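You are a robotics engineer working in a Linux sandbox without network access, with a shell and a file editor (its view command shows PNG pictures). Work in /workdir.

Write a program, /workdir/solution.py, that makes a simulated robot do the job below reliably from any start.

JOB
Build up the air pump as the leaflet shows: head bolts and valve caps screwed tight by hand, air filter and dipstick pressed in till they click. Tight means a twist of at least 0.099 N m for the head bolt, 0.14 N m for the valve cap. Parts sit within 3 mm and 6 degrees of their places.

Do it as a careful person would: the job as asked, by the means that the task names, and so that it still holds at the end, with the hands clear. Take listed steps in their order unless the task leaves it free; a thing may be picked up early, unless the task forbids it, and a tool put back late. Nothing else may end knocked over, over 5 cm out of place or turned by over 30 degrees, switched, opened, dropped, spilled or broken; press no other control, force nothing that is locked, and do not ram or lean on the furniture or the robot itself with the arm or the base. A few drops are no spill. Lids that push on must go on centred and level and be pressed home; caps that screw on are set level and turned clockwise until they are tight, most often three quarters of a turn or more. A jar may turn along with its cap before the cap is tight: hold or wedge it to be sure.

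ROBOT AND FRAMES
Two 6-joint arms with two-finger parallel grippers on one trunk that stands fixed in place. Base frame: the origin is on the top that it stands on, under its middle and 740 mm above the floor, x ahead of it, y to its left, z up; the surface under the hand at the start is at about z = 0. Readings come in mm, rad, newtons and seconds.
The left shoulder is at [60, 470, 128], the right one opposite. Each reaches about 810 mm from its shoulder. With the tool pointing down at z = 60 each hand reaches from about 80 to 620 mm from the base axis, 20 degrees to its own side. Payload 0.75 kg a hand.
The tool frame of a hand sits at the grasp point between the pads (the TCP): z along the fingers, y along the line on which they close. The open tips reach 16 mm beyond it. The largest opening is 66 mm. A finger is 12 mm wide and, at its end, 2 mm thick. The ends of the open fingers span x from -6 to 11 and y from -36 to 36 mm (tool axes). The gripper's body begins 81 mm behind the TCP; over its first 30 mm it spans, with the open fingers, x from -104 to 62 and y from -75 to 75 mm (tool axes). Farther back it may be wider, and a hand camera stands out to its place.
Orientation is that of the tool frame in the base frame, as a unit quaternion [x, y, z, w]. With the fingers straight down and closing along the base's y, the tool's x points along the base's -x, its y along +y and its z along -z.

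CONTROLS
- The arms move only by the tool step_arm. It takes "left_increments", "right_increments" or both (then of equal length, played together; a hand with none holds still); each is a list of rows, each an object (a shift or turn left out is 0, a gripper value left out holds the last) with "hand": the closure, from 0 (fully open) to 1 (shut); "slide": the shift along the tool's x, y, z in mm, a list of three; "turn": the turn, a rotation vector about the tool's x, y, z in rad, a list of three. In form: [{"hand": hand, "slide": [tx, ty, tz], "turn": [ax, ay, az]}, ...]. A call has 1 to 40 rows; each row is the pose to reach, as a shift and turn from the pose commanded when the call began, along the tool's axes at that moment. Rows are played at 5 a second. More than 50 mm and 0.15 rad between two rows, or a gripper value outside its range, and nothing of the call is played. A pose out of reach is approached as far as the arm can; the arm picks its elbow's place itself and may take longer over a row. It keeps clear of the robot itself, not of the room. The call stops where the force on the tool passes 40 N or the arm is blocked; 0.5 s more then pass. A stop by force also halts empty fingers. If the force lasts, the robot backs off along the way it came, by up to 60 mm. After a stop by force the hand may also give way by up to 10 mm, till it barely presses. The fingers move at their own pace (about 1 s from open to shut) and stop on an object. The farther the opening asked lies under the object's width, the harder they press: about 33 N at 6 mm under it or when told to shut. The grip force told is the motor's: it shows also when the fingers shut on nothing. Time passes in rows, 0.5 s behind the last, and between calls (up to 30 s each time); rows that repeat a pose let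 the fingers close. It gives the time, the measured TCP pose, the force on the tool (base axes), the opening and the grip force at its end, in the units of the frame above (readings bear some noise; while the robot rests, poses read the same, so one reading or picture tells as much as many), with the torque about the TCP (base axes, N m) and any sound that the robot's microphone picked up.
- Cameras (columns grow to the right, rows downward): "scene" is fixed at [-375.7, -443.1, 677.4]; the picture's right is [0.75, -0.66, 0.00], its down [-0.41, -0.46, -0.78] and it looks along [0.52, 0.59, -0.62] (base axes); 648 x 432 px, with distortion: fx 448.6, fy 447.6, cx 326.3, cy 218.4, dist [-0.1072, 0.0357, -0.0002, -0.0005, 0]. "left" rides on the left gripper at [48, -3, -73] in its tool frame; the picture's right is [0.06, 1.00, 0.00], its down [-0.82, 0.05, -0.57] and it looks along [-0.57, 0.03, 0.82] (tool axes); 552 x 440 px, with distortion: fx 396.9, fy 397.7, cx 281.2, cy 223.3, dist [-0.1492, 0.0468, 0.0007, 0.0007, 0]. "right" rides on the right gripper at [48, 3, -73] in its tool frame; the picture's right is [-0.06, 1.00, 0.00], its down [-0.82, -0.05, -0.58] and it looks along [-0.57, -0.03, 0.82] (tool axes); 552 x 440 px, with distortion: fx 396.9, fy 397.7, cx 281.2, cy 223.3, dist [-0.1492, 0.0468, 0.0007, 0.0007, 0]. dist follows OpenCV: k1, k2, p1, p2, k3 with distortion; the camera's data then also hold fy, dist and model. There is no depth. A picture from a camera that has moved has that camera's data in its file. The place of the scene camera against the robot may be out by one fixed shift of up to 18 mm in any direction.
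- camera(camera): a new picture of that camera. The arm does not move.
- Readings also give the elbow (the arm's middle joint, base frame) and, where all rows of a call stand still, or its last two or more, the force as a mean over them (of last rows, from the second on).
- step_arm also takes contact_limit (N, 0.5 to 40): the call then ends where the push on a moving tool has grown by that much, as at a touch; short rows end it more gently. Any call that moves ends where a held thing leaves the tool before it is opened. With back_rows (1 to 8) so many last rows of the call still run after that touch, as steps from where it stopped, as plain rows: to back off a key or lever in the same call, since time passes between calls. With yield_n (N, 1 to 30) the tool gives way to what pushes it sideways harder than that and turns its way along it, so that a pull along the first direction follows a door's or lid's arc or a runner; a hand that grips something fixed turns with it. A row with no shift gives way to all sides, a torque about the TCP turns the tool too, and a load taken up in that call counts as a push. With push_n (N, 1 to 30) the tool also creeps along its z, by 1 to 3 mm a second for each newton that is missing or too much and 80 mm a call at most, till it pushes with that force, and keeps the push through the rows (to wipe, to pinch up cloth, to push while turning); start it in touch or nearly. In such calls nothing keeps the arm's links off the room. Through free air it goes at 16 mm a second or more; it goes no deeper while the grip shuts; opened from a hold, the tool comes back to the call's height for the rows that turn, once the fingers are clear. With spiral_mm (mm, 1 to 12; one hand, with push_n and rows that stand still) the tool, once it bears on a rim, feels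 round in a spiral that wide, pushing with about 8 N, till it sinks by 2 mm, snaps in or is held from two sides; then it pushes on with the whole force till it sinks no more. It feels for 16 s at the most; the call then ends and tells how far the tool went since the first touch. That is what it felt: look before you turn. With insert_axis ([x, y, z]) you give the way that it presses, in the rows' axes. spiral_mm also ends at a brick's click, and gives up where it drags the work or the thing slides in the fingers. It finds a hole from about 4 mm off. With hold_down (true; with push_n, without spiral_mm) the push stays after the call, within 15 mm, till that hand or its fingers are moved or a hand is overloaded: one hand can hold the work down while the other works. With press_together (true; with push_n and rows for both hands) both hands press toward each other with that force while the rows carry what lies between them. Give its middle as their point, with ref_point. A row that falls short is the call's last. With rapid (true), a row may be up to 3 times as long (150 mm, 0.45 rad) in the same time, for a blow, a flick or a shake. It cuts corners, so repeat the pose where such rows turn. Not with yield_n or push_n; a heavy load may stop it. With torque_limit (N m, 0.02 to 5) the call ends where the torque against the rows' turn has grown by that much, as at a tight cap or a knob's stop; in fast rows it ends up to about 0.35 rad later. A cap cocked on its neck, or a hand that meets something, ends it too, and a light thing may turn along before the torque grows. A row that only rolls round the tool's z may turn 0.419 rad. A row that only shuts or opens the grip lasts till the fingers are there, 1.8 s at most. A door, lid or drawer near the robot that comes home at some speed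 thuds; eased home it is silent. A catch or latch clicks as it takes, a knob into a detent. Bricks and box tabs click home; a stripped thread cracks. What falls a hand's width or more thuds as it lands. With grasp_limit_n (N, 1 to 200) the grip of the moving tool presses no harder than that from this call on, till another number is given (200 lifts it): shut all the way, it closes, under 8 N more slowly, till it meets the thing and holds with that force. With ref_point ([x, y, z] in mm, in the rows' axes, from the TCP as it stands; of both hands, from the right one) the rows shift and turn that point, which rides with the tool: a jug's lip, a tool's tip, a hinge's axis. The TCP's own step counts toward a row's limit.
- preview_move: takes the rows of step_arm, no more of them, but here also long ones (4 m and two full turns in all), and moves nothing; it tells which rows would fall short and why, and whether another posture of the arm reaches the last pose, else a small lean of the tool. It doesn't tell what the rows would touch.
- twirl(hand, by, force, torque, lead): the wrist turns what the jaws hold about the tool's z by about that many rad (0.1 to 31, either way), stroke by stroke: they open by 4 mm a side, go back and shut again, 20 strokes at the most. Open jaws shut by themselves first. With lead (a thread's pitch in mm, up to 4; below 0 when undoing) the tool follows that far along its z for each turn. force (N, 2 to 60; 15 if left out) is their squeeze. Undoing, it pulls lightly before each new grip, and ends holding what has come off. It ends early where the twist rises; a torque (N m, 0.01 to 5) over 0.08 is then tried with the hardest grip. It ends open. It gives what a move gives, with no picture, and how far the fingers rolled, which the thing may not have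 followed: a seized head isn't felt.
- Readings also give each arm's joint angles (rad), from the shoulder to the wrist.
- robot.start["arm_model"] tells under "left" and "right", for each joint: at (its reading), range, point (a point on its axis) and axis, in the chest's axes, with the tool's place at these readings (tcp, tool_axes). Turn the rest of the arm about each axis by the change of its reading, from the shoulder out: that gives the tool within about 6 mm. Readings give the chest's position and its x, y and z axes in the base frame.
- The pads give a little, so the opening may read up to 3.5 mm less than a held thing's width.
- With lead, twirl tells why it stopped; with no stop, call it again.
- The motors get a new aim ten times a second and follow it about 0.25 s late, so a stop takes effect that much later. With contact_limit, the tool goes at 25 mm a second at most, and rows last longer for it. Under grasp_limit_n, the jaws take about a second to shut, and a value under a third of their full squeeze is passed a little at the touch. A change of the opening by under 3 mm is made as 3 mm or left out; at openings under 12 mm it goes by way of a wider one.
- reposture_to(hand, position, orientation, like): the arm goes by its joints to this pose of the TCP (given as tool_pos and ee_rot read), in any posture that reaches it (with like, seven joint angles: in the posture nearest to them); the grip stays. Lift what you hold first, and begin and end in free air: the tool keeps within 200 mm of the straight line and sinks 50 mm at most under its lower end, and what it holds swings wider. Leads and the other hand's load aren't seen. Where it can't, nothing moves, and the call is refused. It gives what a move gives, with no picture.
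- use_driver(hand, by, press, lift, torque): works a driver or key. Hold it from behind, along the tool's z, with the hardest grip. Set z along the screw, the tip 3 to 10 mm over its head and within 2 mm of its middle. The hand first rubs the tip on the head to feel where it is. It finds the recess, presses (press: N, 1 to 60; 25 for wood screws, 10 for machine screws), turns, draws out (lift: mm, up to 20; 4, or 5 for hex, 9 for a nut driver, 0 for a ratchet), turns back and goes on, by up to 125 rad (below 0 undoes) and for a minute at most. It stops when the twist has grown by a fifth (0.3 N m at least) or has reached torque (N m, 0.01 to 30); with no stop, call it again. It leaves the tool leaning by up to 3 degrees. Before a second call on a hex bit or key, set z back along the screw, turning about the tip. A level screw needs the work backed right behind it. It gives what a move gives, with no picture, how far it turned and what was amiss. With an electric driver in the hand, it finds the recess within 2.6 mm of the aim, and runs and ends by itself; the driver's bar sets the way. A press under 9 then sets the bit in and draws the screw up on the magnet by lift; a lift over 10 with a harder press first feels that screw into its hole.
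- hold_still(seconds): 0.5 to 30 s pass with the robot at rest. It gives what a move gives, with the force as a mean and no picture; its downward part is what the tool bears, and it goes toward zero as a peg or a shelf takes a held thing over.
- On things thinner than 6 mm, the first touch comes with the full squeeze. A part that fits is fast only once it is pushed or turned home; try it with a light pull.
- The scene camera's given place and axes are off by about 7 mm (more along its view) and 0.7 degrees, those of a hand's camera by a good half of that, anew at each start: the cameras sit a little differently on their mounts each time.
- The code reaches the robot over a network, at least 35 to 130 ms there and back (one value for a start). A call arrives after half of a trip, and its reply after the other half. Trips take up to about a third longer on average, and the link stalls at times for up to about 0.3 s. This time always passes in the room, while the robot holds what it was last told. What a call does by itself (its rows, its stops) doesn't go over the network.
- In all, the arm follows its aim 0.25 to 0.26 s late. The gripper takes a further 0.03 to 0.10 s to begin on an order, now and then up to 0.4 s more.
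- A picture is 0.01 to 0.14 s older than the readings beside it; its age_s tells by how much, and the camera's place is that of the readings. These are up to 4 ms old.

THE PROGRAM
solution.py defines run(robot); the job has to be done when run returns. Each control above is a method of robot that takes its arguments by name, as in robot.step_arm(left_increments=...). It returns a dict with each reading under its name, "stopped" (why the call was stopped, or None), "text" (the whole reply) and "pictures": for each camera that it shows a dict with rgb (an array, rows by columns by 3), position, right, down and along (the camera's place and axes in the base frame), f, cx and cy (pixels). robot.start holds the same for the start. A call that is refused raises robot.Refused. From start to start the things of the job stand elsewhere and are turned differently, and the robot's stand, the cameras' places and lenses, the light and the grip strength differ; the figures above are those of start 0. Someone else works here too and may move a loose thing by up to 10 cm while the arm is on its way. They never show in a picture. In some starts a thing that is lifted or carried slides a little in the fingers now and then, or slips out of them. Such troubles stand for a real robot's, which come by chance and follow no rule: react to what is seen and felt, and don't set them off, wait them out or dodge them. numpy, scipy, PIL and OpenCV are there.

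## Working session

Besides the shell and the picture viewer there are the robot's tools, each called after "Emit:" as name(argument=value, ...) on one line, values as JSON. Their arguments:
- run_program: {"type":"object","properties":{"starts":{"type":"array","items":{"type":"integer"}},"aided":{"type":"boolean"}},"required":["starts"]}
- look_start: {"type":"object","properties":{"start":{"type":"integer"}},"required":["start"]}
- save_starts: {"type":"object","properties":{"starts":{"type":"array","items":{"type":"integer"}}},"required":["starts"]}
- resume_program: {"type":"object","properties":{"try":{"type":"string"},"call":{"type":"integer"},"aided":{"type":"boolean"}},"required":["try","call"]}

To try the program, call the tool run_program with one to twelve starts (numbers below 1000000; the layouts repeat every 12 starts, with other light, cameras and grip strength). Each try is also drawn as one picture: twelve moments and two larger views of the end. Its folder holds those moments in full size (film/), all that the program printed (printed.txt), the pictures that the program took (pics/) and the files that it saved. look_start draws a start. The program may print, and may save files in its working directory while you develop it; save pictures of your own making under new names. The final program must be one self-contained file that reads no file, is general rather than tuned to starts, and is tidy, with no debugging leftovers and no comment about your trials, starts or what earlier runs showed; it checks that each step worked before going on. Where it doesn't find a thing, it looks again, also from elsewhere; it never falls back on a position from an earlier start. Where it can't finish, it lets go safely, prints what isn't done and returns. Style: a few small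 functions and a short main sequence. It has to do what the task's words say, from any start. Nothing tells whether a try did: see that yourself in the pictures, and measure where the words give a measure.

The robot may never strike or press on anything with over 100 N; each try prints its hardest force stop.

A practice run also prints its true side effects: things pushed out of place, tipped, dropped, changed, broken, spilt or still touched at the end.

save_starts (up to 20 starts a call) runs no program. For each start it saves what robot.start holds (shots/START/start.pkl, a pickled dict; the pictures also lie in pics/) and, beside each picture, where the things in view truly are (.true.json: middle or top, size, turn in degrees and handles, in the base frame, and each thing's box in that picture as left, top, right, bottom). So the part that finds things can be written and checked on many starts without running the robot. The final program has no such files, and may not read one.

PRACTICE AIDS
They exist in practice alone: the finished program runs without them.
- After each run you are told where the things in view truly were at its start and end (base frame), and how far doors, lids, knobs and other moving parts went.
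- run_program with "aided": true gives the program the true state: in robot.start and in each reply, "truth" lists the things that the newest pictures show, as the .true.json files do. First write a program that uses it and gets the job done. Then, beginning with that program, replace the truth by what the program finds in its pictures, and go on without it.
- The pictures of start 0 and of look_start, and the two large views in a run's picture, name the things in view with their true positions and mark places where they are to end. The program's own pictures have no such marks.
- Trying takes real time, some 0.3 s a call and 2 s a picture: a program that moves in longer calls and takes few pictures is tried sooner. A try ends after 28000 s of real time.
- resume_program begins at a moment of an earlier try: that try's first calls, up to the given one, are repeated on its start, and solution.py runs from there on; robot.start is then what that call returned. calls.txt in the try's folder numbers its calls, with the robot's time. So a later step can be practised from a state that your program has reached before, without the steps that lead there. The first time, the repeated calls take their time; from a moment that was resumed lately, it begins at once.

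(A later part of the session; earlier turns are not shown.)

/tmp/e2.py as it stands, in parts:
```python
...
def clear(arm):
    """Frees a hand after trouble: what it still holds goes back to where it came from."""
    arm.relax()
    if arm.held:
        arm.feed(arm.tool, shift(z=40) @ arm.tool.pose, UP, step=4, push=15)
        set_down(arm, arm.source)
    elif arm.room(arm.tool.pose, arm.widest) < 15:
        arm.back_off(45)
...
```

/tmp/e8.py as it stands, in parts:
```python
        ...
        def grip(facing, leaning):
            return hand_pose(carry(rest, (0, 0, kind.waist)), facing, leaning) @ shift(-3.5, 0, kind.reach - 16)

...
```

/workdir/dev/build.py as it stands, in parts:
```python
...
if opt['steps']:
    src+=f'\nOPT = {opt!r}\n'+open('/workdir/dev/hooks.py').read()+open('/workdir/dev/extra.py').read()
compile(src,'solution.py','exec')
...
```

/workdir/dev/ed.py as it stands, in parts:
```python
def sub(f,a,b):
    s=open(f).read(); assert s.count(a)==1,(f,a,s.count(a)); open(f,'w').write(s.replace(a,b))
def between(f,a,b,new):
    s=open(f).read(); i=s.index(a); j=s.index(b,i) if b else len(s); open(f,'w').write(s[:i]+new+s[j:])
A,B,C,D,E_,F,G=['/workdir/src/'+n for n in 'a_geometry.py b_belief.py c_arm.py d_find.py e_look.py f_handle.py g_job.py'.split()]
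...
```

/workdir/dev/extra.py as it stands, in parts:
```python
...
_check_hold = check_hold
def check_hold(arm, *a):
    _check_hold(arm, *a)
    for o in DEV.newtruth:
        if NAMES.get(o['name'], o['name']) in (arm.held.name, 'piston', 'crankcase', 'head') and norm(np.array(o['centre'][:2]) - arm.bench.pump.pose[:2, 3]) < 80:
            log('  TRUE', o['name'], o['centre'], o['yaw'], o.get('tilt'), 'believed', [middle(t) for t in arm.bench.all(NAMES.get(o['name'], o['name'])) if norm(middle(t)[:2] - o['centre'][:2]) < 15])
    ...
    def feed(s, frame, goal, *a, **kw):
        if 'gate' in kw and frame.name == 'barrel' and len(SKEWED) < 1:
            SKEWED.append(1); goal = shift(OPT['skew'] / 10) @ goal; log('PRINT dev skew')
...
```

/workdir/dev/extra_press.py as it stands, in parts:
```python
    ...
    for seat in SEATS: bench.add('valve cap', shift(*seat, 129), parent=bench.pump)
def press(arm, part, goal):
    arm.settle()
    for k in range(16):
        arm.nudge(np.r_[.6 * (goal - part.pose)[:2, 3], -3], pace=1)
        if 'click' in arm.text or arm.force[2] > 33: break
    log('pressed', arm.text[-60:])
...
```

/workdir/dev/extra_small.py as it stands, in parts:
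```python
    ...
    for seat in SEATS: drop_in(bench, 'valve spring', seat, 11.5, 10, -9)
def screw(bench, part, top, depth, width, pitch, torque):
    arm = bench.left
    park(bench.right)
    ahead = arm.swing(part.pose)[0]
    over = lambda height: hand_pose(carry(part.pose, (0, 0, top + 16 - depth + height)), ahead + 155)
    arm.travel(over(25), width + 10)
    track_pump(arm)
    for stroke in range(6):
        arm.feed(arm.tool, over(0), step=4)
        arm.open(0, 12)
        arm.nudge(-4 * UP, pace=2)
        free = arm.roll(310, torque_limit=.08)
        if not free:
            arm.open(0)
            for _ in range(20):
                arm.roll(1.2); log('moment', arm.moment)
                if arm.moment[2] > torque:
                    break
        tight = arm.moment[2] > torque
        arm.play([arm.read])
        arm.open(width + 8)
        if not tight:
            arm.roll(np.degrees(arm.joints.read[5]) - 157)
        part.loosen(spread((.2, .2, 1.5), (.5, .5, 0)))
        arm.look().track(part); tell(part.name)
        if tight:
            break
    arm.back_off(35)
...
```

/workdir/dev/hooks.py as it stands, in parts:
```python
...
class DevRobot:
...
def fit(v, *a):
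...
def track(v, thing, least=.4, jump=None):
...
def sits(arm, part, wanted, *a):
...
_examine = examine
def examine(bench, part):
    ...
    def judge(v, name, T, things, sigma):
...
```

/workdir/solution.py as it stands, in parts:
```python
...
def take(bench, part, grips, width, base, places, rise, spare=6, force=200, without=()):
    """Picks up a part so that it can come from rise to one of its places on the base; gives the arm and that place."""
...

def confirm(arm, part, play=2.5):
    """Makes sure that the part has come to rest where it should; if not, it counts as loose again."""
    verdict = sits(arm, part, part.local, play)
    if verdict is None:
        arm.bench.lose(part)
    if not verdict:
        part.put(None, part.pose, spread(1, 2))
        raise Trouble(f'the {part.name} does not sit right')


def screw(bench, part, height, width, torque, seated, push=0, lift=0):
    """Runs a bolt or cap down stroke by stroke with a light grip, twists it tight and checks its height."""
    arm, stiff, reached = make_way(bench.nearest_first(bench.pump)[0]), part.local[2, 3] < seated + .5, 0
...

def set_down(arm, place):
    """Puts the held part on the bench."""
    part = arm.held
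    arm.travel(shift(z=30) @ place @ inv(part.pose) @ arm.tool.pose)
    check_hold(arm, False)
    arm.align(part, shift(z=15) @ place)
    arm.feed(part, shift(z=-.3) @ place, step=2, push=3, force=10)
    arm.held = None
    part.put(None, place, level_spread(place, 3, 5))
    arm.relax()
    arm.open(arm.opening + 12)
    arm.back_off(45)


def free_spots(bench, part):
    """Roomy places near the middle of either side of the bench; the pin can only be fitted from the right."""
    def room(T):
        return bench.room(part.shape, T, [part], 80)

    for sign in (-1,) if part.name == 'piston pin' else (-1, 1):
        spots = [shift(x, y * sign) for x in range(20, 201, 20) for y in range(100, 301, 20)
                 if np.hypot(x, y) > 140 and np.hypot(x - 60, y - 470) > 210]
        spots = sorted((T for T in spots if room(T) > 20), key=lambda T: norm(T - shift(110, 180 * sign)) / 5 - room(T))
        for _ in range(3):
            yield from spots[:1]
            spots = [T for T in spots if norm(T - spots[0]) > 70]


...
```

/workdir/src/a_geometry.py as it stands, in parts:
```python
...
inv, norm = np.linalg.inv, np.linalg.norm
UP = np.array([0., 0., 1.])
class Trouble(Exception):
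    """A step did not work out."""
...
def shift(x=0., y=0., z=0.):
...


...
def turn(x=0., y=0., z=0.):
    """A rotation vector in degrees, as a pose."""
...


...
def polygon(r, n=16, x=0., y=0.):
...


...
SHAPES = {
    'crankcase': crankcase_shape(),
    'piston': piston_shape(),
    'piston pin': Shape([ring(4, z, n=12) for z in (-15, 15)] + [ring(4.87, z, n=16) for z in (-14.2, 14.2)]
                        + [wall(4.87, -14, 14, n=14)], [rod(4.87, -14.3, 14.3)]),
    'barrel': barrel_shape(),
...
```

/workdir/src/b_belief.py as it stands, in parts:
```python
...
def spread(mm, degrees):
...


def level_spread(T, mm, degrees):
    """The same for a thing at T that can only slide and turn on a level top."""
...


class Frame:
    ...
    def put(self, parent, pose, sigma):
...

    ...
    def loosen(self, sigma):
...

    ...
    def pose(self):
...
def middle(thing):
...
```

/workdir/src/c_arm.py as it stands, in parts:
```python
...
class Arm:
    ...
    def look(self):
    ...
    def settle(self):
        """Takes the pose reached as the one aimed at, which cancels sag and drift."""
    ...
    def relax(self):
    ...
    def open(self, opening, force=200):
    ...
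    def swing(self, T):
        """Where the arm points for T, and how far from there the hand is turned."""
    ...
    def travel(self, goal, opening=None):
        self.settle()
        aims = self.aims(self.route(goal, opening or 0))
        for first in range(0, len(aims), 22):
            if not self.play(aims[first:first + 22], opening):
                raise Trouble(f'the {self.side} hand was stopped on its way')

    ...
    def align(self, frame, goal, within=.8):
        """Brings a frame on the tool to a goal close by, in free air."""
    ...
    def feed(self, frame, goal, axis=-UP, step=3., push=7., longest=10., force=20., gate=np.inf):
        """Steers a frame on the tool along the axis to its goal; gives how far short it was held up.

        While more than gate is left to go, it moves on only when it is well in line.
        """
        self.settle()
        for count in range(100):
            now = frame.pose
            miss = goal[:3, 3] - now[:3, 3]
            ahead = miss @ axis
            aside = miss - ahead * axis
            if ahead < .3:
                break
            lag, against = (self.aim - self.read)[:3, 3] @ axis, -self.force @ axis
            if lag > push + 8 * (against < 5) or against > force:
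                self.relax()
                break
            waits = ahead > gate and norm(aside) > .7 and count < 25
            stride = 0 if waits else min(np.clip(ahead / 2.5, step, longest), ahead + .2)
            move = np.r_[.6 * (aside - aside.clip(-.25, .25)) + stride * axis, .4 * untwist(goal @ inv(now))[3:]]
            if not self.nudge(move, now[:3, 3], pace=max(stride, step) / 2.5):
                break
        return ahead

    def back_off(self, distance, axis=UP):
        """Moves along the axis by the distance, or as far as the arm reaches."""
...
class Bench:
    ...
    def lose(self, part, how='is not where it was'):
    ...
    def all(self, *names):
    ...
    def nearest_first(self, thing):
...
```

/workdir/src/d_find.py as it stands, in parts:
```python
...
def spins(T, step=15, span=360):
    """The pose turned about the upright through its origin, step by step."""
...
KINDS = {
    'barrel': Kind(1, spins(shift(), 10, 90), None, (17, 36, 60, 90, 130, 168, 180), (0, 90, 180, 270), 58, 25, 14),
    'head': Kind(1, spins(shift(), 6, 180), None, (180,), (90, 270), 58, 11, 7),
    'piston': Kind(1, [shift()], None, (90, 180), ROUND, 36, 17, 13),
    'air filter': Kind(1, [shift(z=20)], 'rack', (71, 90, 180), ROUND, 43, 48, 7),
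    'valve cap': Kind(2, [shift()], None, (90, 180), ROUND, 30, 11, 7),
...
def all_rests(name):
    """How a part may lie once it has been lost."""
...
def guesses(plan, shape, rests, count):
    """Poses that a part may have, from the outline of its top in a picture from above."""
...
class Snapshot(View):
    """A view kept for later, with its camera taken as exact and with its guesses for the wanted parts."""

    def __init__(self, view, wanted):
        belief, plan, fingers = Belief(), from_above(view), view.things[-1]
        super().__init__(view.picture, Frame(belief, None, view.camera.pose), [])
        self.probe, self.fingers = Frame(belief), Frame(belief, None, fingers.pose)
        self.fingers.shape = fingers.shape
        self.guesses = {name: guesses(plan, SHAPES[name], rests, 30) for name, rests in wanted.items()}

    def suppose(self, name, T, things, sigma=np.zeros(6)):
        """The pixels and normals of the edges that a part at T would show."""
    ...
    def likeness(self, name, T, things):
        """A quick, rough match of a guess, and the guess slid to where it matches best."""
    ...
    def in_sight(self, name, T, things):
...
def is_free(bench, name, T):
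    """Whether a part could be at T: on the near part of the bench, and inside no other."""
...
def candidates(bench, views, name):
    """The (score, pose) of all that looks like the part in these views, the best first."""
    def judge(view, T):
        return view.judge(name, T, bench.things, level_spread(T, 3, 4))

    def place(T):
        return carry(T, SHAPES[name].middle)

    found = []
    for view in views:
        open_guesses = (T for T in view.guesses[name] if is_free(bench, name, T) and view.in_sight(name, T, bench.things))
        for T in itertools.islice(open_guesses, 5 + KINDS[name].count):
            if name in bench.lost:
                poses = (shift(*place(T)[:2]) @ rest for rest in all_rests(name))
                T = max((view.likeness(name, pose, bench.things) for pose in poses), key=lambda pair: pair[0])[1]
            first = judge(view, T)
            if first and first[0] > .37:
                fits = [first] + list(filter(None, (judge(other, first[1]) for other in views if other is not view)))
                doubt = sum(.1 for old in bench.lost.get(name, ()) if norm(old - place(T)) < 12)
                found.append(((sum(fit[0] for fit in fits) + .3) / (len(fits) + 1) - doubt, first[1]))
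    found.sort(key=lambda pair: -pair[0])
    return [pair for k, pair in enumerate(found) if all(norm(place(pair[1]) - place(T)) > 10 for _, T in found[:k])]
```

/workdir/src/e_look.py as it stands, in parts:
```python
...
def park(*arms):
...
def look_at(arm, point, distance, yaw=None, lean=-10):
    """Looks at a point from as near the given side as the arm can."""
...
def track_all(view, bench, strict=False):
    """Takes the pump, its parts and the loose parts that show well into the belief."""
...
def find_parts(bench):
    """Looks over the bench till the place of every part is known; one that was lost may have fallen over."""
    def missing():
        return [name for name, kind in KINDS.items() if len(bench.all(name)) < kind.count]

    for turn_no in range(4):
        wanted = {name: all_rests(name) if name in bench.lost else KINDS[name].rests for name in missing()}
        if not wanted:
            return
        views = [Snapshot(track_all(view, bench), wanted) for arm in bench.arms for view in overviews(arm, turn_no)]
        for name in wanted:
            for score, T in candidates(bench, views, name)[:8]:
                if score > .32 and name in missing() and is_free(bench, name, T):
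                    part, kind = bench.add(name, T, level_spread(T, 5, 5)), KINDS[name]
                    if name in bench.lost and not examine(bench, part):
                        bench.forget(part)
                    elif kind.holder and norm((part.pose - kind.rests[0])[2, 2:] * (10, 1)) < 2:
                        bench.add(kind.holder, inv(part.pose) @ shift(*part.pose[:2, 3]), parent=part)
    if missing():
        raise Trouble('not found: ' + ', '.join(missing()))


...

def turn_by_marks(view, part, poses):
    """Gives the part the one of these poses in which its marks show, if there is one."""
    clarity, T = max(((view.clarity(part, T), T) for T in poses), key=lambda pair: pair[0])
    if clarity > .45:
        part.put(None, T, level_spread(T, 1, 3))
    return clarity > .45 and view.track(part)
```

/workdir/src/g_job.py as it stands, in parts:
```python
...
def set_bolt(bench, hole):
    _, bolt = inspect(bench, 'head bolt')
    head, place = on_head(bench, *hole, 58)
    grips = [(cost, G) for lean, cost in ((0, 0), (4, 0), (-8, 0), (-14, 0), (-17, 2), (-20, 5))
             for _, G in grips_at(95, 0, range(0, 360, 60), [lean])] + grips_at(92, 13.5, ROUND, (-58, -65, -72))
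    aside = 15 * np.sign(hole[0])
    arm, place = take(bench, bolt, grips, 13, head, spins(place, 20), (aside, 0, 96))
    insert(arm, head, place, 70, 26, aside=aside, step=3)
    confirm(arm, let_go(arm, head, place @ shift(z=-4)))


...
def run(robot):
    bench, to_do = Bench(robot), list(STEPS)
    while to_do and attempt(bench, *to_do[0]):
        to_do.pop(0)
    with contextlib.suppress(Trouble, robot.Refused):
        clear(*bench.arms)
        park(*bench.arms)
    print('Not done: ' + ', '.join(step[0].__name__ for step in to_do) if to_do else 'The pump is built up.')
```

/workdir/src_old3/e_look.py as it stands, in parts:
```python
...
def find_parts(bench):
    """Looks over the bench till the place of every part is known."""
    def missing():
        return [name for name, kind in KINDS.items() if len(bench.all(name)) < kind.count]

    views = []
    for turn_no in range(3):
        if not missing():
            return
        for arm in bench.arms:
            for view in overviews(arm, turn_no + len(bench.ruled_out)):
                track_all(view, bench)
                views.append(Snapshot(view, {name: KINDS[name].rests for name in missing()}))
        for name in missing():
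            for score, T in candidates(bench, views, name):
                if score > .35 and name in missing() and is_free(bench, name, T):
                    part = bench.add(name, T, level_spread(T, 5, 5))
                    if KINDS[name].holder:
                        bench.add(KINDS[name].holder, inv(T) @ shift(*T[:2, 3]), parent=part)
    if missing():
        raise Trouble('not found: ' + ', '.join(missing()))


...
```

```bash
cd /workdir; cat src/a_geometry.py; cat dev/hooks.py dev/extra.py dev/ed.py
```

```text
"""Builds up the air pump of the leaflet with two soft arms.

The hand cameras match the edges of the parts' shapes. One Kalman filter
holds the places of all parts together with the errors of both arms and
cameras, so that a held part can be steered against the very hole it goes in.
Lengths are in mm; poses are 4 x 4 matrices.
"""
import collections
import contextlib
import copy
import functools
import itertools

import cv2
import numpy as np
from scipy.spatial import ConvexHull
from scipy.spatial.transform import Rotation

inv, norm = np.linalg.inv, np.linalg.norm
UP = np.array([0., 0., 1.])


class Trouble(Exception):
    """A step did not work out."""


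# ---------------------------------------------------------------- geometry

def shift(x=0., y=0., z=0.):
    T = np.eye(4)
    T[:3, 3] = x, y, z
    return T


def twist(d):
    """The pose made of a shift d[:3] and a rotation vector d[3:]."""
    T = shift(*d[:3])
    T[:3, :3] = cv2.Rodrigues(np.array(d[3:], float))[0]
    return T


def untwist(T):
    return np.r_[T[:3, 3], Rotation.from_matrix(T[:3, :3]).as_rotvec()]


def turn(x=0., y=0., z=0.):
    """A rotation vector in degrees, as a pose."""
    return twist(np.radians([0, 0, 0, x, y, z]))


def carry(T, points):
    return np.asarray(points) @ T[:3, :3].T + T[:3, 3]


def adjoint(T):
    R, p = T[:3, :3], T[:3, 3]
    return np.block([[R, np.cross(p, R.T).T], [np.zeros((3, 3)), R]])


def heading(v):
    return np.degrees(np.arctan2(v[1], v[0]))


def angle(a, b):
    return np.degrees(np.arccos(np.clip(a @ b / norm(a) / norm(b), -1, 1)))


def hand_pose(point, yaw, lean=0., roll=0.):
    """Fingers down, the camera facing yaw; lean swings the fingers that way too."""
    return shift(*point) @ turn(z=yaw) @ turn(y=180 - lean) @ turn(x=roll)


# ------------------------------------------------------------------ shapes
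# An edge sample is (point, tangent, radius). With a radius it stands for the
# outline of a cylinder about that line, wherever it is seen from.

def ring(r, z, x=0., y=0., n=24):
    a = (np.arange(n) + .5) * 2 * np.pi / n
    return np.c_[x + r * np.cos(a), y + r * np.sin(a), z + 0 * a, -np.sin(a), np.cos(a), 0 * a, 0 * a]


def line(a, b, n=8, radius=0.):
    a, b = np.array(a, float), np.array(b, float)
    t = (np.arange(n)[:, None] + .5) / n
    return np.c_[a + (b - a) * t, np.tile((b - a) / norm(b - a), (n, 1)), np.full(n, radius)]


def wall(r, z0, z1, x=0., y=0., n=6):
    return np.vstack([line((x, y, z0), (x, y, z1), n, s * r) for s in (-1, 1)])


def loop(corners, z, n=10, trim=.1):
    p = np.c_[np.array(corners, float), np.full(len(corners), z)]
    return np.vstack([line(a + trim * (b - a), b + trim * (a - b), n) for a, b in zip(p, np.roll(p, -1, 0))])


def carry_edges(T, edges):
    return np.c_[carry(T, edges[:, :3]), edges[:, 3:6] @ T[:3, :3].T, edges[:, 6]]


def rect(x0, x1, y0, y1):
    return [(x0, y0), (x1, y0), (x1, y1), (x0, y1)]


def polygon(r, n=16, x=0., y=0.):
    return [(x + r * np.cos(a), y + r * np.sin(a)) for a in np.arange(n) * 2 * np.pi / n]


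def prism(corners, z0, z1):
    return np.array([(x, y, z) for x, y in corners for z in (z0, z1)], float)


def rod(r, z0, z1, x=0., y=0.):
    return prism(polygon(r, 16, x, y), z0, z1)


class Shape:
    """Edges to match, convex lumps that hide things or are in the way, and edges that mark its turn or show from aside only."""

    def __init__(self, edges, lumps, marks=(), flank=()):
        self.edges, self.marks, self.flank = (np.vstack([np.zeros((0, 7)), *some]) for some in ([*edges, *marks], marks, flank))
        self.lumps = lumps
        hulls = [ConvexHull(v) for v in lumps]
        self.planes = [np.unique(hull.equations.round(4), axis=0) for hull in hulls]
        ribs = [hull.points[list(rib)] for hull in hulls
                for rib in {rib for face in hull.simplices for rib in itertools.combinations(sorted(face), 2)}]
        points = [np.linspace(a, b, int(norm(b - a) / 7) + 2) for a, b in ribs] + [lump.mean(0) for lump in lumps]
        self.cloud = np.unique(np.vstack(points).round(1), axis=0)
        self.low, self.high = self.cloud.min(0), self.cloud.max(0)
        self.middle = (self.low + self.high) / 2
        self.radius = norm(self.cloud - self.middle, axis=1).max()

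    def edges_from(self, eye):
        return np.vstack([self.edges, self.flank]) if abs(angle(eye - self.middle, UP) - 90) < 50 else self.edges

    def hides(self, eye, points):
        hidden = np.zeros(len(points), bool)
        for planes in self.planes:
            rate = (points - eye) @ planes[:, :3].T
            t = -(planes[:, :3] @ eye + planes[:, 3] + .3) / np.where(rate == 0, 1e-9, rate)
            hidden |= np.where(rate < 0, t, 0).max(1).clip(0) < np.where(rate >= 0, t, 1).min(1).clip(max=1)
        return hidden

    def distance(self, points):
        return np.min([(points @ p[:, :3].T + p[:, 3]).max(1) for p in self.planes], axis=0)

    def gap(self, other, T, enough):
        """The room between this shape and another one at T, if it is less than enough."""
        if norm(carry(T, other.middle) - self.middle) < self.radius + other.radius + enough:
            for a, points in ((self, carry(T, other.cloud)), (other, carry(inv(T), self.cloud))):
                points = points[((points > a.low - enough) & (points < a.high + enough)).all(1)]
                enough = a.distance(points).min(initial=enough)
        return enough


DECK, PIN_Z, BARREL_TOP, HEAD_TOP, SEAT_TOP = 58, 82, 108, 128, 136
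BOLT_HOLES = [(22, 22), (-22, -22), (-22, 22), (22, -22)]
SEATS = [(0, 48), (0, -48)]
FILLER = (-47, 0, 37)
ALONG_Y = turn(x=-90)


def crankcase_shape():
    eye, pulley = shift(z=PIN_Z) @ ALONG_Y, shift(z=38.2) @ ALONG_Y
    deck, plate = rect(-33, 33, -37, 37), rect(-61.7, 45.4, -61.9, 61.9)
    edges = [ring(3.95, 57, x, y, 14) for x, y in BOLT_HOLES]
    edges += [ring(5.3, 14.5, x, y, 12) for x in (-51.3, 35.3) for y in (-51, 51)]
    edges += [ring(15.8, 57), loop(deck, DECK, 14), loop(plate, 7, 16, .05),
              ring(11.1, 37.1, -47, n=20), ring(4.8, 37.1, -47, n=12),
              carry_edges(eye, np.vstack([ring(8.4, -5.9, n=16), ring(8.4, 5.9, n=16), wall(8.4, -5, 5, n=3)])),
              carry_edges(pulley, np.vstack([ring(26.8, 47.9, n=28), ring(26.8, 63, n=28)]))]
    lumps = [prism(deck, 0, 56.8), prism(rect(-36, 36, -44, 42), 0, 40), prism(plate, 0, 7), rod(11.1, 0, 37.1, -47),
             carry(eye, rod(8.4, -5.9, 5.9)), prism(rect(-7, 7, -5, 5), 50, 75), carry(pulley, rod(26.8, 47.9, 63))]
    return Shape(edges, lumps)


def piston_shape():
    a = (np.arange(16) + .5) * np.pi / 8
    x, z = 6.3 * np.cos(a), 16.9 + 6.3 * np.sin(a)
    holes = [np.c_[x, s * np.sqrt(18 ** 2 - x * x), z, -np.sin(a), 0 * a, np.cos(a), 0 * a] for s in (-1, 1)]
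    rings = [ring(r, z, n=32) for r, z in ((16.8, 34), (18, 32.4), (18, 30), (18, 25.2), (18, .7))]
    return Shape(rings + [wall(18, 1, 32, n=8)], [rod(18, .7, 32.4)], holes)


def barrel_shape():
    side = rect(-28.9, 28.9, -28.9, 28.9)
    edges = [ring(4.25, z, x, y, 14) for x, y in BOLT_HOLES for z in (1, 49)] + [ring(2.8, 1, x, n=14) for x in (-24, 24)]
    edges += [ring(21.4, 50, n=32), ring(18, 49, n=32), ring(18, 1, n=32), loop(side, 49.9, 12), loop(side, .5, 12)]
    fins = [loop(side, z + 6.2 * k, 4) for z in (8.2, 11.8) for k in range(6)]
    fins += [wall(4, z, z + 6, x, y, 4) for x, y in rect(-24.9, 24.9, -24.9, 24.9) for z in (1, 43.5)]
    return Shape(edges, [prism(side, 1.2, 48.8)], [ring(1.5, 56, x, n=10) for x in (-24, 24)], fins)


def head_shape():
    side = [(29, -29), (29, 29), (8.8, 61.4), (-8.8, 61.4), (-29, 29), (-29, -29), (-8.8, -61.4), (8.8, -61.4)]
    edges = [ring(4.2, 19.2, x, y, 14) for x, y in BOLT_HOLES]
    edges += [ring(r, 28, x, y, 20) for x, y in SEATS for r in (10.1, 7.7)]
    edges += [ring(6.9, 19.8, n=20), loop(side, 19.8, 8), loop(side, .3, 5)]
    collar = np.stack([polygon(7.9, 8), polygon(10.3, 8)], axis=1)
    walls = [prism(np.vstack([collar[k - 1], collar[k]]) + seat, 0, 28) for seat in SEATS for k in range(8)]
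    return Shape(edges, [prism(side, 0, 19)] + walls)


def bolt_shape():
    head = polygon(7.5, 6)
    edges = [loop(head, 103.9, 4), loop(head, 83.5, 4), wall(3.5, 2, 83, n=20), ring(3.2, .3, n=12)]
    edges += [line((x, y, 85), (x, y, 103), 5) for x, y in head]
    return Shape(edges, [prism(head, 83.5, 103.9), rod(3.5, 0, 84)])


def leaflet_shape():
    face = np.array([(0, -210, 0), (0, 210, 0), (134, 210, 265), (134, -210, 265)])
    return Shape([line(a, b, 30) for a, b in zip(face, np.roll(face, -1, 0))],
                 [np.vstack([face, face[:2] + (193, 0, 0)]) * (1, 1.07, 1)])


def tabs(end, screw):
    """The strip and the two screws that fix a holder to the bench."""
    return [prism(rect(-12, 12, -end, end), 0, 3), rod(5, 0, 6.5, 0, screw), rod(5, 0, 6.5, 0, -screw)]


def finger_shape(opening):
    edges, lumps = [], []
    for s in (-1, 1):
        def at(x, y, z):
            return np.array([x, s * (opening / 2 + y), z])
        front, back, nail = at(8.6, 0, 16), at(-1.3, -.1, 15.7), at(8.6, 1.5, 16)
        heel, knuckle = at(-14.3, 3.5, -20), at(15.7, 17.5, -20)
        edges += [line(.85 * front + .15 * back, .1 * front + .9 * back, 6),
                  line(.94 * back + .06 * heel, 1.2 * heel - .2 * back, 12),
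                  line(.9 * nail + .1 * knuckle, .2 * nail + .8 * knuckle, 12)]
        middle = [heel, knuckle, at(15.7, 3.5, -20), at(-14.3, 17.5, -20)]
        lumps += [np.array([front, back, nail, at(-1.3, 1.5, 15.7)] + middle),
                  np.array(middle + [at(x, y, z) for x in (-23, 22) for y in (6, 38) for z in (-42, -70)])]
    return Shape(edges, lumps)


@functools.lru_cache(None)
def gripper_shape(opening):
    body = [prism(rect(-22, 22, -75, 75), -111, -81), prism(rect(20, 62, -10, 10), -100, -70),
            prism(rect(-104, -25, -22, 22), -165, -100), prism(polygon(33, 8), -240, -100)]
    return Shape([], finger_shape(opening).lumps + body)


SHAPES = {
    'crankcase': crankcase_shape(),
    'piston': piston_shape(),
    'piston pin': Shape([ring(4, z, n=12) for z in (-15, 15)] + [ring(4.87, z, n=16) for z in (-14.2, 14.2)]
                        + [wall(4.87, -14, 14, n=14)], [rod(4.87, -14.3, 14.3)]),
    'barrel': barrel_shape(),
    'head': head_shape(),
    'head bolt': bolt_shape(),
    'valve': Shape([ring(6.35, z, n=28) for z in (0, 14)] + [ring(7.5, z) for z in (1.4, 12.5)] + [wall(7.05, 5, 9, n=3)],
                   [rod(7.5, 11.5, 12.5), rod(7.05, 1, 13), rod(7.5, 1.4, 3)]),
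    'valve spring': Shape([ring(7.25, 15), ring(5.4, 15), ring(7.25, .2), ring(5.4, 0), wall(7.1, 0, 14)], [rod(7.25, 0, 14.5)]),
    'valve cap': Shape([ring(r, z, n=32) for r, z in ((13.5, 22), (15, 20), (14.8, 6.3), (14.5, .9), (12.4, 0))]
                       + [wall(15, 7, 19, n=8)], [rod(14.8, 6.5, 20), rod(14.5, .9, 7)]),
    'air filter': Shape([ring(r, z, n=32) for r, z in ((19.9, 60), (21.9, 57.1), (21.9, 55.7), (20.7, 41.4), (21.9, 38.2))]
                        + [wall(8.6, 16, 32)],
                        [rod(21.9, 55.7, 57.1), rod(20.4, 41, 59), rod(21.9, 38.2, 41), rod(8.6, 0, 38)]),
    'dipstick': Shape([ring(8.15, 43), ring(10.1, 39.4), ring(10.1, 27.7), wall(10.1, 28, 38)],
                      [rod(10.1, 27.7, 39.4), rod(8.5, 39, 42), rod(2, 0, 28)],
                      flank=[wall(2, 1, 16), wall(4.85, 20, 25, n=3), ring(9.5, 26)]),
    'mast': Shape([], [rod(46, 0, 52), rod(38, 0, 110), carry(shift(z=100) @ turn(y=-21), prism(polygon(25, 8), 0, 400))]),
    'leaflet': leaflet_shape(),
    'unseen': Shape([], [np.array([(x, y, z) for x, z in ((0, 0), (134, 270), (200, 0)) for y in (-310, 310)])]),
    'rack': Shape([], [prism(rect(-16, 16, -22, 22), 0, 28), *tabs(42, 30)]),
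    'stand': Shape([], [prism(rect(-18, 18, -22, 22), 0, 28), *tabs(42, 30)]),
    'cradle': Shape([], [prism(rect(-12, 12, -7, 7), 0, 15.5), prism(rect(-9, 9, -7, 7), 0, 18.5), *tabs(29, 18.5)]),
}


# ===================================================================== DEV
import pickle, time, os, io, traceback
np.set_printoptions(linewidth=200, precision=2, suppress=True, floatmode='fixed')
NAMES = {'cylinder barrel': 'barrel', 'cylinder head': 'head', 'brass valve': 'valve'}
LOGF = open('log.txt', 'w')
def log(*a):
    LOGF.write(f'[{DEV.n}] ' + ' '.join(map(str, a)) + '\n'); LOGF.flush()
_print = print
def print(*a):
    log('PRINT', *a); _print(f'[{DEV.n}]', *a)
class DevRobot:
    def __init__(s, robot, n=0):
        s.robot, s.n, s.start, s.bench, s.lastpic, s.newtruth, s.Refused, s.step, s.rep = robot, n, robot.start, None, 0, [], robot.Refused, 0, robot.start
    def __getattr__(s, name):
        f = getattr(s.robot, name)
        def call(**kw):
            s.n += 1
            rep = f(**kw)
            if name == 'camera':
                s.lastpic = s.n; s.newtruth = rep.get('truth') or []
                if isinstance(s.newtruth, dict): s.newtruth = s.newtruth.get('things', [])
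            elif name == 'preview_move':
                if 'every row' not in rep['text']: log('preview', rep['text'][:120])
            elif name != 'step_arm' or rep['stopped'] or 'short' in rep['text'] or 'heard' in rep['text'] or 'out of reach' in rep['text']:
                log('TEXT', name, {k: v for k, v in kw.items() if 'incr' not in k}, ' | '.join(l for l in rep['text'].split('\n') if not l.startswith(('left', 'right', 'chest', 'clock')))[:400])
            if name == 'step_arm': s.rep = rep
            return rep
        return call
def dev_pose(T):
    return f'{T[:3,3]} r{np.degrees(untwist(T)[3:])}'
_play = Arm.play
def play(s, aims, opening=None, **o):
    flush_look(); done = _play(s, aims, opening, **o); rep = DEV.rep
    f = s.held or s.tool
    T = inv(s.bench.pump.pose) @ f.pose
    if rep['clock'] > OPT.get('clock', 3400): _print('out of dev time'); raise SystemExit
    log(s.side[0], len(aims), f.name or 'tcp', T[:3, 3], 'z', T[:2, 2] * 57.3, f'yaw {(facing(s.tool.pose)+180)%360-180:.0f}', 'lag', (s.aim - s.read)[:3, 3], 'F', s.force.round(), f'M {-s.moment @ s.read[:3, 2]:.2f} w', s.opening, rep[s.side + '_finger_force'])
    return done
Arm.play = play
_fit = View.fit
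def fit(v, *a):
    r = _fit(v, *a); v.__dict__.setdefault('ms', []).append(r[0]); return r
View.fit = fit
_track = View.track
def track(v, thing, least=.4, jump=None):
    before = inv(v.camera.pose) @ thing.pose
    v.ms = []; ok = _track(v, thing, least, jump); match = v.ms[-1] if v.ms[-1] > v.ms[0] + .05 else v.ms[0]
    if thing.name == 'crankcase': thing = DEV.bench.pump
    after = inv(v.camera.pose) @ thing.pose
    if match > 0 or jump:
        pump = DEV.bench.pump if DEV.bench else None
        held = thing.parent is not None and thing.parent.parent is not None and thing.name
        ref = thing.parent.parent.pose if held else pump.pose if pump and thing.parent is pump else np.eye(4)
        log('  track', 'held' if held else 'loose' if thing.parent is None else 'on', thing.name, f'{match:.2f}', 'moved', v.camera.pose[:3, :3] @ (after - before)[:3, 3], 'at', dev_pose(inv(ref) @ thing.pose))
    return ok
View.track = track
_clarity = View.clarity
def clarity(v, thing, T):
    c = _clarity(v, thing, T); v.__dict__.setdefault('cl', []).append(round(float(c), 2)); return c
View.clarity = clarity
_look = Arm.look
LOOKS = []
def flush_look():
    if LOOKS and 'v' in LOOKS[-1]:
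        v = LOOKS[-1].pop('v'); LOOKS[-1].update(cam=v.camera.pose, things=[(t.name, t.pose) for t in v.things], tool=v.camera.parent.pose)
        if hasattr(v, 'cl'): log('  clarity', v.cl)
def look(s):
    flush_look(); v = _look(s)
    LOOKS.append(dict(n=DEV.n, side=s.side, v=v, opening=s.opening, truth=DEV.newtruth, held=s.held and s.held.name, step=DEV.step)); return v
Arm.look = look
def tell(name, near=None):
    near = DEV.bench.pump.pose[:2, 3] if near is None else near
    got = [(o['centre'], o['yaw'], o.get('tilt'), o['foot_top_z']) for o in DEV.newtruth if NAMES.get(o['name'], o['name']) == name and norm(np.array(o['centre'][:2]) - near) < 65]
    if got: log('TRUTH', name, got)
_sits = sits
def sits(arm, part, wanted, *a):
    r = _sits(arm, part, wanted, *a); log('SITS', part.name, r, (part.local - wanted)[:3, 3], f'{angle(part.local[:3, 2], wanted[:3, 2]):.1f}'); tell(part.name); return r
_candidates = candidates
def candidates(bench, views, name):
    r = _candidates(bench, views, name); log('CAND', name, ' '.join(f'{s:.2f}@{T[0,3]:.0f},{T[1,3]:.0f},{T[2,3]:.0f}' for s, T in r[:9])); return r
_examine = examine
def examine(bench, part):
    _j, got = Snapshot.judge, []
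    def judge(v, name, T, things, sigma):
        r = _j(v, name, T, things, sigma); got.append(f'{tilt(r[1]):.0f}/{heading(r[1][:3, 2]):.0f}:{r[0]:.2f}x{r[2]}' if r else '-'); return r
    Snapshot.judge = judge; r = _examine(bench, part); Snapshot.judge = _j
    log('EXAMINE', part.name, r, middle(part), f'tilt {tilt(part.pose):.0f} toward {heading(part.pose[:3, 2]):.0f}'); tell(part.name, middle(part)[:2])
    log('  hyps', ' | '.join(' '.join(got[k:k + 3]) for k in range(0, len(got), 3))); return r
_choose = choose
def choose(arm, choices, opening, without=(), least=0):
    c = _choose(arm, choices, opening, without, least)
    if c is None: log('NOCHOICE', arm.side, len(choices))
    elif len(c) > 2: log('CHOICE', arm.side, [f'{arm.room(T, opening, without):.1f}/{arm.swing(T)[1]:.0f}/{angle(T[:3, 2], -UP):.0f}' for T in c[1]])
    return c
class Pk(pickle.Pickler):
    def persistent_id(s, o):
        if o is DEV: return ('dev',)
        if isinstance(o, type) and globals().get(o.__name__) is o and o.__module__ == Bench.__module__: return ('cls', o.__name__)
        if isinstance(o, Shape): return ('shape', next((k for k, v in SHAPES.items() if v is o), None))
    def reducer_override(s, o):
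        if type(o).__module__ == Bench.__module__ and not isinstance(o, type): return (object.__new__, (type(o),), o.__dict__)
        return NotImplemented
class Upk(pickle.Unpickler):
    def persistent_load(s, p):
        return DEV if p[0] == 'dev' else globals()[p[1]] if p[0] == 'cls' else SHAPES.get(p[1])
_attempt, ALL_STEPS = attempt, list(STEPS)
if 'order' in OPT: STEPS[1:] = [ALL_STEPS[k + 1] for k in OPT['order']]
def attempt(bench, step, *args):
    if step is set_up: return _attempt(bench, step)
    flush_look(); pickle.dump(LOOKS, open('looks.pkl', 'wb'))
    DEV.step = ALL_STEPS.index((step, *args)) - 1
    if DEV.step >= OPT.get('until', 99): raise SystemExit
    Pk(open(f'state_{DEV.n}_{DEV.step}.pkl', 'wb')).dump(bench)
    log('=== step', DEV.step, step.__name__, args, f'clock {DEV.rep["clock"]:.0f} real {time.time() - DEV.t0:.0f} cpu {time.process_time():.0f}')
    ok = _attempt(bench, step, *args)
    if step is push_pin: tell('piston pin'); tell('piston'); log('TRUTH', [o['centre'] for o in DEV.newtruth if o['name'] == 'crankcase'])
    DEV.step += 1
    if not ok and 'order' in OPT and DEV.step > 5: print('FAILED', step.__name__); ok = True
    return ok
_Bench_init = Bench.__init__
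def bench_init(s, robot):
    _Bench_init(s, robot); DEV.bench = s
Bench.__init__ = bench_init
_run = run
def run(robot):
    global DEV
    DEV = DevRobot(robot, OPT.get('call', 0)); DEV.t0 = time.time()
    try:
        if 'state' in OPT:
            bench = DEV.bench = Upk(open(OPT['state'], 'rb')).load()
            DEV.step = int(OPT['state'][:-4].split('_')[-1]); bench.__dict__.setdefault('lost', collections.defaultdict(list)); bench.__dict__.setdefault('tried', [])
            for code in OPT['steps']:
                if code != 'all': exec(code, globals(), dict(bench=bench))
            if 'all' in OPT['steps']:
                ok = all(attempt(bench, *step) for step in STEPS[DEV.step + 1:])
                park(*bench.arms); print('The pump is built up.' if ok else 'Not done')
        else:
            _run(DEV)
    except SystemExit:
        pass
    except Exception:
        log(traceback.format_exc()); _print(traceback.format_exc()[-120:])
    flush_look(); pickle.dump(LOOKS, open('looks.pkl', 'wb'))

def save(bench):
    flush_look(); Pk(open(f'state_{DEV.n}_{DEV.step}.pkl', 'wb')).dump(bench); log('SAVED')
_insert, DROPPED = insert, set()
def insert(arm, base, place, mouth, hover, axis=-UP, **kw):
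    mask = OPT.get('drop', 0)
    if OPT.get('drops'):
        pool = [k for k in range(23) if mask >> k & 1]
        mask = sum(1 << int(k) for k in np.random.default_rng(int(abs(sum(DEV.start['left_tool_pos'])) * 10) + OPT.get('seed', 0)).choice(pool, OPT['drops'], replace=False))
    if mask >> DEV.step & 1 and DEV.step not in DROPPED:
        DROPPED.add(DEV.step); part, bench = arm.held, arm.bench
        rng = np.random.default_rng(int(abs(part.pose[0, 3]) * 1000) + OPT.get('seed', 0))
        for _ in range(60):
            a, b = part.pose[:3, 3], bench.pump.pose[:3, 3]
            p = a + (b - a) * rng.uniform(.05, .6) + rng.normal(0, 15, 3); p[2] = rng.uniform(50, 110)
            T = shift(*p) @ turn(z=rng.uniform(-40, 40)) @ shift(*-a) @ arm.tool.pose @ turn(y=rng.uniform(-45, 45))
            if bench.room(part.shape, shift(*p[:2]), [part], 15) >= 15 and arm.room(T, 40) >= 15 and arm.reaches(T): break
        arm.travel(T); arm.held = None; log('PRINT dev drop', part.name, middle(part))
        arm.open(arm.opening + 20); bench.lose(part, 'was dropped on purpose')
    return _insert(arm, base, place, mouth, hover, axis, **kw)
_check_hold = check_hold
def check_hold(arm, *a):
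    _check_hold(arm, *a)
    for o in DEV.newtruth:
        if NAMES.get(o['name'], o['name']) in (arm.held.name, 'piston', 'crankcase', 'head') and norm(np.array(o['centre'][:2]) - arm.bench.pump.pose[:2, 3]) < 80:
            log('  TRUE', o['name'], o['centre'], o['yaw'], o.get('tilt'), 'believed', [middle(t) for t in arm.bench.all(NAMES.get(o['name'], o['name'])) if norm(middle(t)[:2] - o['centre'][:2]) < 15])
if OPT.get('skew'):
    _feed, SKEWED = Arm.feed, []
    def feed(s, frame, goal, *a, **kw):
        if 'gate' in kw and frame.name == 'barrel' and len(SKEWED) < 1:
            SKEWED.append(1); goal = shift(OPT['skew'] / 10) @ goal; log('PRINT dev skew')
        return _feed(s, frame, goal, *a, **kw)
    Arm.feed = feed
def sub(f,a,b):
    s=open(f).read(); assert s.count(a)==1,(f,a,s.count(a)); open(f,'w').write(s.replace(a,b))
def between(f,a,b,new):
    s=open(f).read(); i=s.index(a); j=s.index(b,i) if b else len(s); open(f,'w').write(s[:i]+new+s[j:])
A,B,C,D,E_,F,G=['/workdir/src/'+n for n in 'a_geometry.py b_belief.py c_arm.py d_find.py e_look.py f_handle.py g_job.py'.split()]
H='/workdir/dev/hooks.py'
```

```bash
cd /workdir; cp -r src src_old8; cat > /tmp/e1.py <<'EOF'
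exec(open('/workdir/dev/ed.py').read())
# 1, 2: approach of slender parts, gate
between(F, 'def check_hold(', 'def press(', '''def check_hold(arm, strict=True, sway=1):
    """Looks how the part lies in the fingers, and where the pump is."""
    view = arm.look()
    arm.grip.loosen(spread((.5, .05, .5), (.1, sway, .1)))
    if not view.track(arm.held, jump=(arm.grip, spread((3, 0, 3), (1, 6, 1)))):
        raise Trouble(f'the {arm.held.name} has slipped')
    track_all(view, arm.bench, strict)


def insert(arm, base, place, mouth, hover, axis=-UP, detour=None, step=2., push=7., remedy=lambda: None):
    """Steers the held part along the axis to its place on the base; it begins to enter at mouth before that.

    A thin part is looked at on a detour by two points aside, since its tip can be mixed up with the hole behind it.
    """
    part, arm.snapped = arm.held, False
    first, second = detour or ((), ())

    def goal(before, aside=()):
        return shift(*aside) @ shift(*-before * axis) @ base.pose @ place

    def to_go():
        return (goal(0) - part.pose)[:3, 3] @ axis

    for _ in range(4):
        arm.travel(goal(mouth + hover, first) @ inv(part.pose) @ arm.tool.pose)
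        check_hold(arm)
        arm.feed(part, goal(mouth + hover / 2, second), axis)
        check_hold(arm, sway=3 if detour else 1)
        arm.feed(part, goal(mouth + 4), axis)
        if detour:
            track_all(arm.look(), arm.bench, True)
        else:
            check_hold(arm)
        deepest = arm.feed(part, goal(-2), axis, step, push, longest=step, gate=mouth + 1) - 2
        rebound = np.clip(to_go() - deepest, 0, 3)
        arm.bench.pump.loosen(level_spread(shift(), .2, .1))
        with contextlib.suppress(Trouble):
            check_hold(arm)
        if to_go() - rebound < 2:
            return
        arm.feed(part, goal(mouth + 10), -axis, push=15)
        remedy()
    raise Trouble(f'the {part.name} does not go in')


''')
sub(G, '''    aside = 15 * np.sign(hole[0])
    arm, place = take(bench, bolt, grips, 13, head, spins(place, 20), (aside, 0, 96))
    insert(arm, head, place, 70, 26, aside=aside, step=3)
''', '''    outside, blank = (bench.pump.pose[:2, :2] @ (np.sign(hole) * way) for way in ((15, 0), (-4, -19)))
    arm, place = take(bench, bolt, grips, 13, head, spins(place, 20), (*outside, 96))
    insert(arm, head, place, 70, 26, detour=(outside, blank), step=3)
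''')
sub(C, '''        self.settle()
        for count in range(100):
            now = frame.pose''', '''        self.settle()
        patience = 12
        for _ in range(100):
            now = frame.pose''')
sub(C, '''            waits = ahead > gate and norm(aside) > .7 and count < 25
''', '''            waits = ahead > gate and norm(aside) > .7 and patience > 0
            patience -= waits
''')
# 3: confirm, examine
between(F, 'def confirm(', 'def screw(', '''def confirm(arm, part, play=2.5):
    """Makes sure that the part has come to rest where it should; if not, it is the next loose one to be taken."""
    bench, verdict = arm.bench, sits(arm, part, part.local, play)
    if not verdict:
        part.put(None, part.pose, spread(1, 2))
        bench.things.sort(key=lambda thing: thing is not part)
        if not examine(bench, part, askew=True) and verdict is None:
            bench.lose(part)
        raise Trouble(f'the {part.name} does not sit right')


''')
between(E_, 'def examine(', 'def turn_by_marks(', '''def examine(bench, part, askew=False):
    """Finds out from three sides how a part lies on the bench, or askew on the pump; tells whether it is there at all."""
    name, shape, centre, arm = part.name, part.shape, middle(part), bench.nearest_first(part)[0]
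    views = [Snapshot(look_at(arm, centre, 140 + shape.radius, arm.swing(part.pose)[0] + yaw, lean))
             for yaw, lean in ((0, -25), (100, 5), (-100, 5))]
    if askew:
        tilts = [turn()] + [turn(*tip * np.array(way)) for tip in (15, 30, 45, 65, 90) for way in polygon(1, 12)]
        poses, slack = [shift(*centre) @ T @ shift(*-centre) @ part.pose for T in tilts], spread(4, 8)
    else:
        poses, slack = [shift(*centre[:2]) @ T for T in all_rests(name)], spread(2, 4) * (shape.radius > 30)
    others, verdicts = [thing for thing in bench.things if thing is not part], []
    rough = [[view.likeness(name, T, others) for view in views] for T in poses]
    for pairs in sorted(rough, key=lambda pairs: -sum(score for score, _ in pairs))[:12]:
        fits, T = [], max(pairs, key=lambda pair: pair[0])[1]
        for view in views:
            fits += filter(None, [view.judge(name, T, others, np.hypot(level_spread(T, 5, 6), slack))])
            T = fits[0][1] if fits else T
        verdicts.append((sum((match - .35) * count for match, _, count in fits), sum(fit[0] for fit in fits) / max(len(fits), 2), T))
    _, match, T = max(verdicts, key=lambda verdict: verdict[0])
    if match > .45:
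        part.put(None, T, np.hypot(level_spread(T, 3, 4), slack))
    return match > .45


def look_closely(bench, part):
    """Takes a loose part into the belief from close by, unless it is a twin that matches; gives the nearer arm."""
    arm = bench.nearest_first(part)[0]
    for lean in (-10, 10):
        view = look_at(arm, middle(part), 190, lean=lean)
        if view.track(part, .45, jump=(part, level_spread(part.pose, 8, 8))):
            if sum(norm(middle(twin) - middle(part)) < 10 for twin in bench.all(part.name)) > 1:
                break
            track_all(view, bench)
            return arm
    bench.lose(part)


''')
sub(H, '''def examine(bench, part):''', '''def examine(bench, part, **kw):''')
sub(H, '''r = _examine(bench, part);''', '''r = _examine(bench, part, **kw);''')
sub('/workdir/dev/extra.py', '''def check_hold(arm, *a):
    _check_hold(arm, *a)''', '''def check_hold(arm, *a, **kw):
    _check_hold(arm, *a, **kw)''')
# 4: set_down
between(F, 'def set_down(', 'def free_spots(', '''def set_down(arm, place):
    """Puts the held part on the bench or into its holder, and looks how it has come to rest."""
    part = arm.held
    arm.travel(shift(z=32) @ place @ inv(part.pose) @ arm.tool.pose)
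    with contextlib.suppress(Trouble):
        check_hold(arm, False, 3)
    arm.align(part, shift(z=28) @ place)
    arm.feed(part, shift(z=-.3) @ place, step=2, push=3, longest=5, force=10, gate=22)
    arm.held = None
    part.put(None, place, level_spread(place, 3, 5))
    arm.relax()
    arm.open(arm.opening + 12)
    arm.back_off(45)
    if not examine(arm.bench, part):
        arm.bench.lose(part)


''')
sub(F, '''            set_down(arm, place)
            if not examine(bench, part):
                bench.lose(part)
            return
''', '''            return set_down(arm, place)
''')
sub(G, '''    with contextlib.suppress(Trouble, robot.Refused):
        clear(*bench.arms)
        park(*bench.arms)
''', '''    for finish in (clear, park):
        with contextlib.suppress(Trouble, robot.Refused):
            finish(*bench.arms)
''')
# standing and fallen guesses
sub(D, '''    """A view kept for later, with its camera taken as exact and with its guesses for the wanted parts."""

    def __init__(self, view, wanted):''', '''    """A view kept for later, with its camera taken as exact and with its guesses for the wanted (name, has fallen)."""

    def __init__(self, view, wanted=()):''')
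sub(D, '''        self.guesses = {name: guesses(plan, SHAPES[name], rests, 30) for name, rests in wanted.items()}
''', '''        self.guesses = {(name, fallen): guesses(plan, SHAPES[name], all_rests(name) if fallen else KINDS[name].rests, 30)
                        for name, fallen in wanted}
''')
sub(D, '''    for view in views:
        open_guesses = (T for T in view.guesses[name] if is_free(bench, name, T) and view.in_sight(name, T, bench.things))
        for T in itertools.islice(open_guesses, 5 + KINDS[name].count):
            if name in bench.lost:
''', '''    for view, fallen in itertools.product(views, (False, True)):
        open_guesses = (T for T in view.guesses.get((name, fallen), ())
                        if is_free(bench, name, T) and view.in_sight(name, T, bench.things))
        for T in itertools.islice(open_guesses, 5 + KINDS[name].count):
            if fallen:
''')
sub(E_, '''        wanted = {name: all_rests(name) if name in bench.lost else KINDS[name].rests for name in missing()}
''', '''        wanted = {(name, fallen) for name in missing() for fallen in (False, name in bench.lost)}
''')
sub(E_, '''        for name in wanted:
            for score, T in candidates''', '''        for name in missing():
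            for score, T in candidates''')
EOF
python3 /tmp/e1.py && cat dev/build.py && ls runs/052_start56 runs/052_start58 | head -80
```

```text
import sys,glob,re
# usage: build.py step1 step2 ... [key=value]   (from=<try>:<call>)
src=''.join(open(f).read() for f in sorted(glob.glob('/workdir/src/*.py')))
opt={'steps':[a for a in sys.argv[1:] if '=' not in a.split('(')[0]]}
for a in sys.argv[1:]:
    if '=' in a.split('(')[0]:
        k,v=a.split('=',1)
        if k=='from':
            t,c=v.split(':'); opt['state']=glob.glob(f'/workdir/runs/{t}/state_{c}_*.pkl')[0]; opt['call']=int(c)
        elif k=='order': opt[k]=[int(a) for a in v.split(',')]
        elif k=='drop' and ',' in v: opt[k]=sum(1<<int(a) for a in v.split(',') if a)
        else: opt[k]=int(v)
if opt['steps']:
    src+=f'\nOPT = {opt!r}\n'+open('/workdir/dev/hooks.py').read()+open('/workdir/dev/extra.py').read()
compile(src,'solution.py','exec')
open('/workdir/solution.py','w').write(src); print(opt,len(src.splitlines()))
runs/052_start56:
calls.txt
film
film.png
log.txt
looks.pkl
pics
printed.txt
solution.py
state_1030_8.pkl
state_194_1.pkl
state_273_2.pkl
state_294_3.pkl
state_435_4.pkl
state_498_5.pkl
state_576_6.pkl
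state_70_0.pkl
state_822_7.pkl

runs/052_start58:
calls.txt
film
film.png
log.txt
looks.pkl
pics
printed.txt
solution.py
state_1053_12.pkl
state_1136_13.pkl
state_1198_14.pkl
state_1257_15.pkl
state_1321_16.pkl
state_1379_17.pkl
state_194_1.pkl
state_268_2.pkl
state_289_3.pkl
state_370_4.pkl
state_446_5.pkl
state_524_6.pkl
state_605_7.pkl
state_681_8.pkl
state_70_0.pkl
state_756_9.pkl
state_863_10.pkl
state_959_11.pkl
```

```bash
cd /workdir; python3 dev/build.py all clock=6000 until=9 from=052_start56:576
```

```text
{'steps': ['all'], 'clock': 6000, 'until': 9, 'state': '/workdir/runs/052_start56/state_576_6.pkl', 'call': 576} 1934
```

Emit:
resume_program(try="052_start56", call=576)

```text
start 56: the program ran to its end; ended at 1157 s after 426 calls; force stops 0; side effects: none; picture: runs/053_start56/film.png
truly, at the start (base frame, mm): piston middle [43.0, 136.0, 17.0], turned -105.0 degrees; piston pin middle [25.0, -100.0, 21.0], turned 1.0 degrees; cylinder barrel middle [42.0, 276.0, 28.0], turned -84.0 degrees; cylinder head middle [137.0, 233.0, 14.0], turned -94.0 degrees; valve spring middle [88.0, -169.0, 8.0], turned -88.0 degrees; brass valve middle [8.0, -152.0, 7.0], turned -118.0 degrees; valve spring middle [45.0, -237.0, 8.0], turned -61.0 degrees; head bolt middle [210.0, -131.0, 57.0], turned -90.0 degrees; head bolt middle [210.0, -167.0, 57.0], turned -90.0 degrees; head bolt middle [210.0, -203.0, 57.0], turned -90.0 degrees; head bolt middle [210.0, -239.0, 57.0], turned -90.0 degrees; valve cap middle [123.0, -127.0, 11.0], turned -74.0 degrees; valve cap middle [116.0, -221.0, 11.0], turned -91.0 degrees; air filter middle [220.0, 336.0, 50.0], turned -90.0 degrees; dipstick middle [220.0, 274.0, 26.0], turned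 -90.0 degrees; leaflet middle [395.0, 103.0, 133.0], turned -96.0 degrees
truly, at the end (base frame, mm): cylinder barrel middle [156.0, 48.0, 86.0], turned -90.0 degrees; cylinder head middle [156.0, 48.0, 122.0], turned -90.0 degrees; valve spring middle [88.0, -169.0, 8.0], turned -88.0 degrees; brass valve middle [8.0, -152.0, 7.0], turned -118.0 degrees; valve spring middle [45.0, -237.0, 8.0], turned -61.0 degrees; head bolt middle [134.0, 71.0, 105.0], turned 90.0 degrees; head bolt middle [134.0, 27.0, 106.0], turned -46.0 degrees; head bolt middle [178.0, 70.0, 106.0], turned 89.0 degrees; head bolt middle [178.0, 26.0, 106.0], turned -90.0 degrees; valve cap middle [123.0, -127.0, 11.0], turned -74.0 degrees; valve cap middle [116.0, -221.0, 11.0], turned -91.0 degrees; air filter middle [220.0, 336.0, 50.0], turned -90.0 degrees; dipstick middle [220.0, 274.0, 26.0], turned -90.0 degrees; crankcase middle [148.0, 49.0, 46.0], turned -90.0 degrees; leaflet middle [395.0, 103.0, 133.0], turned -96.0 degrees; silicone spray can middle [543.0, 495.0, 100.0], turned -84.0 degrees
[615] set_bolt: the right arm is at the end of its reach
[704] set_bolt: the right arm is at the end of its reach
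```

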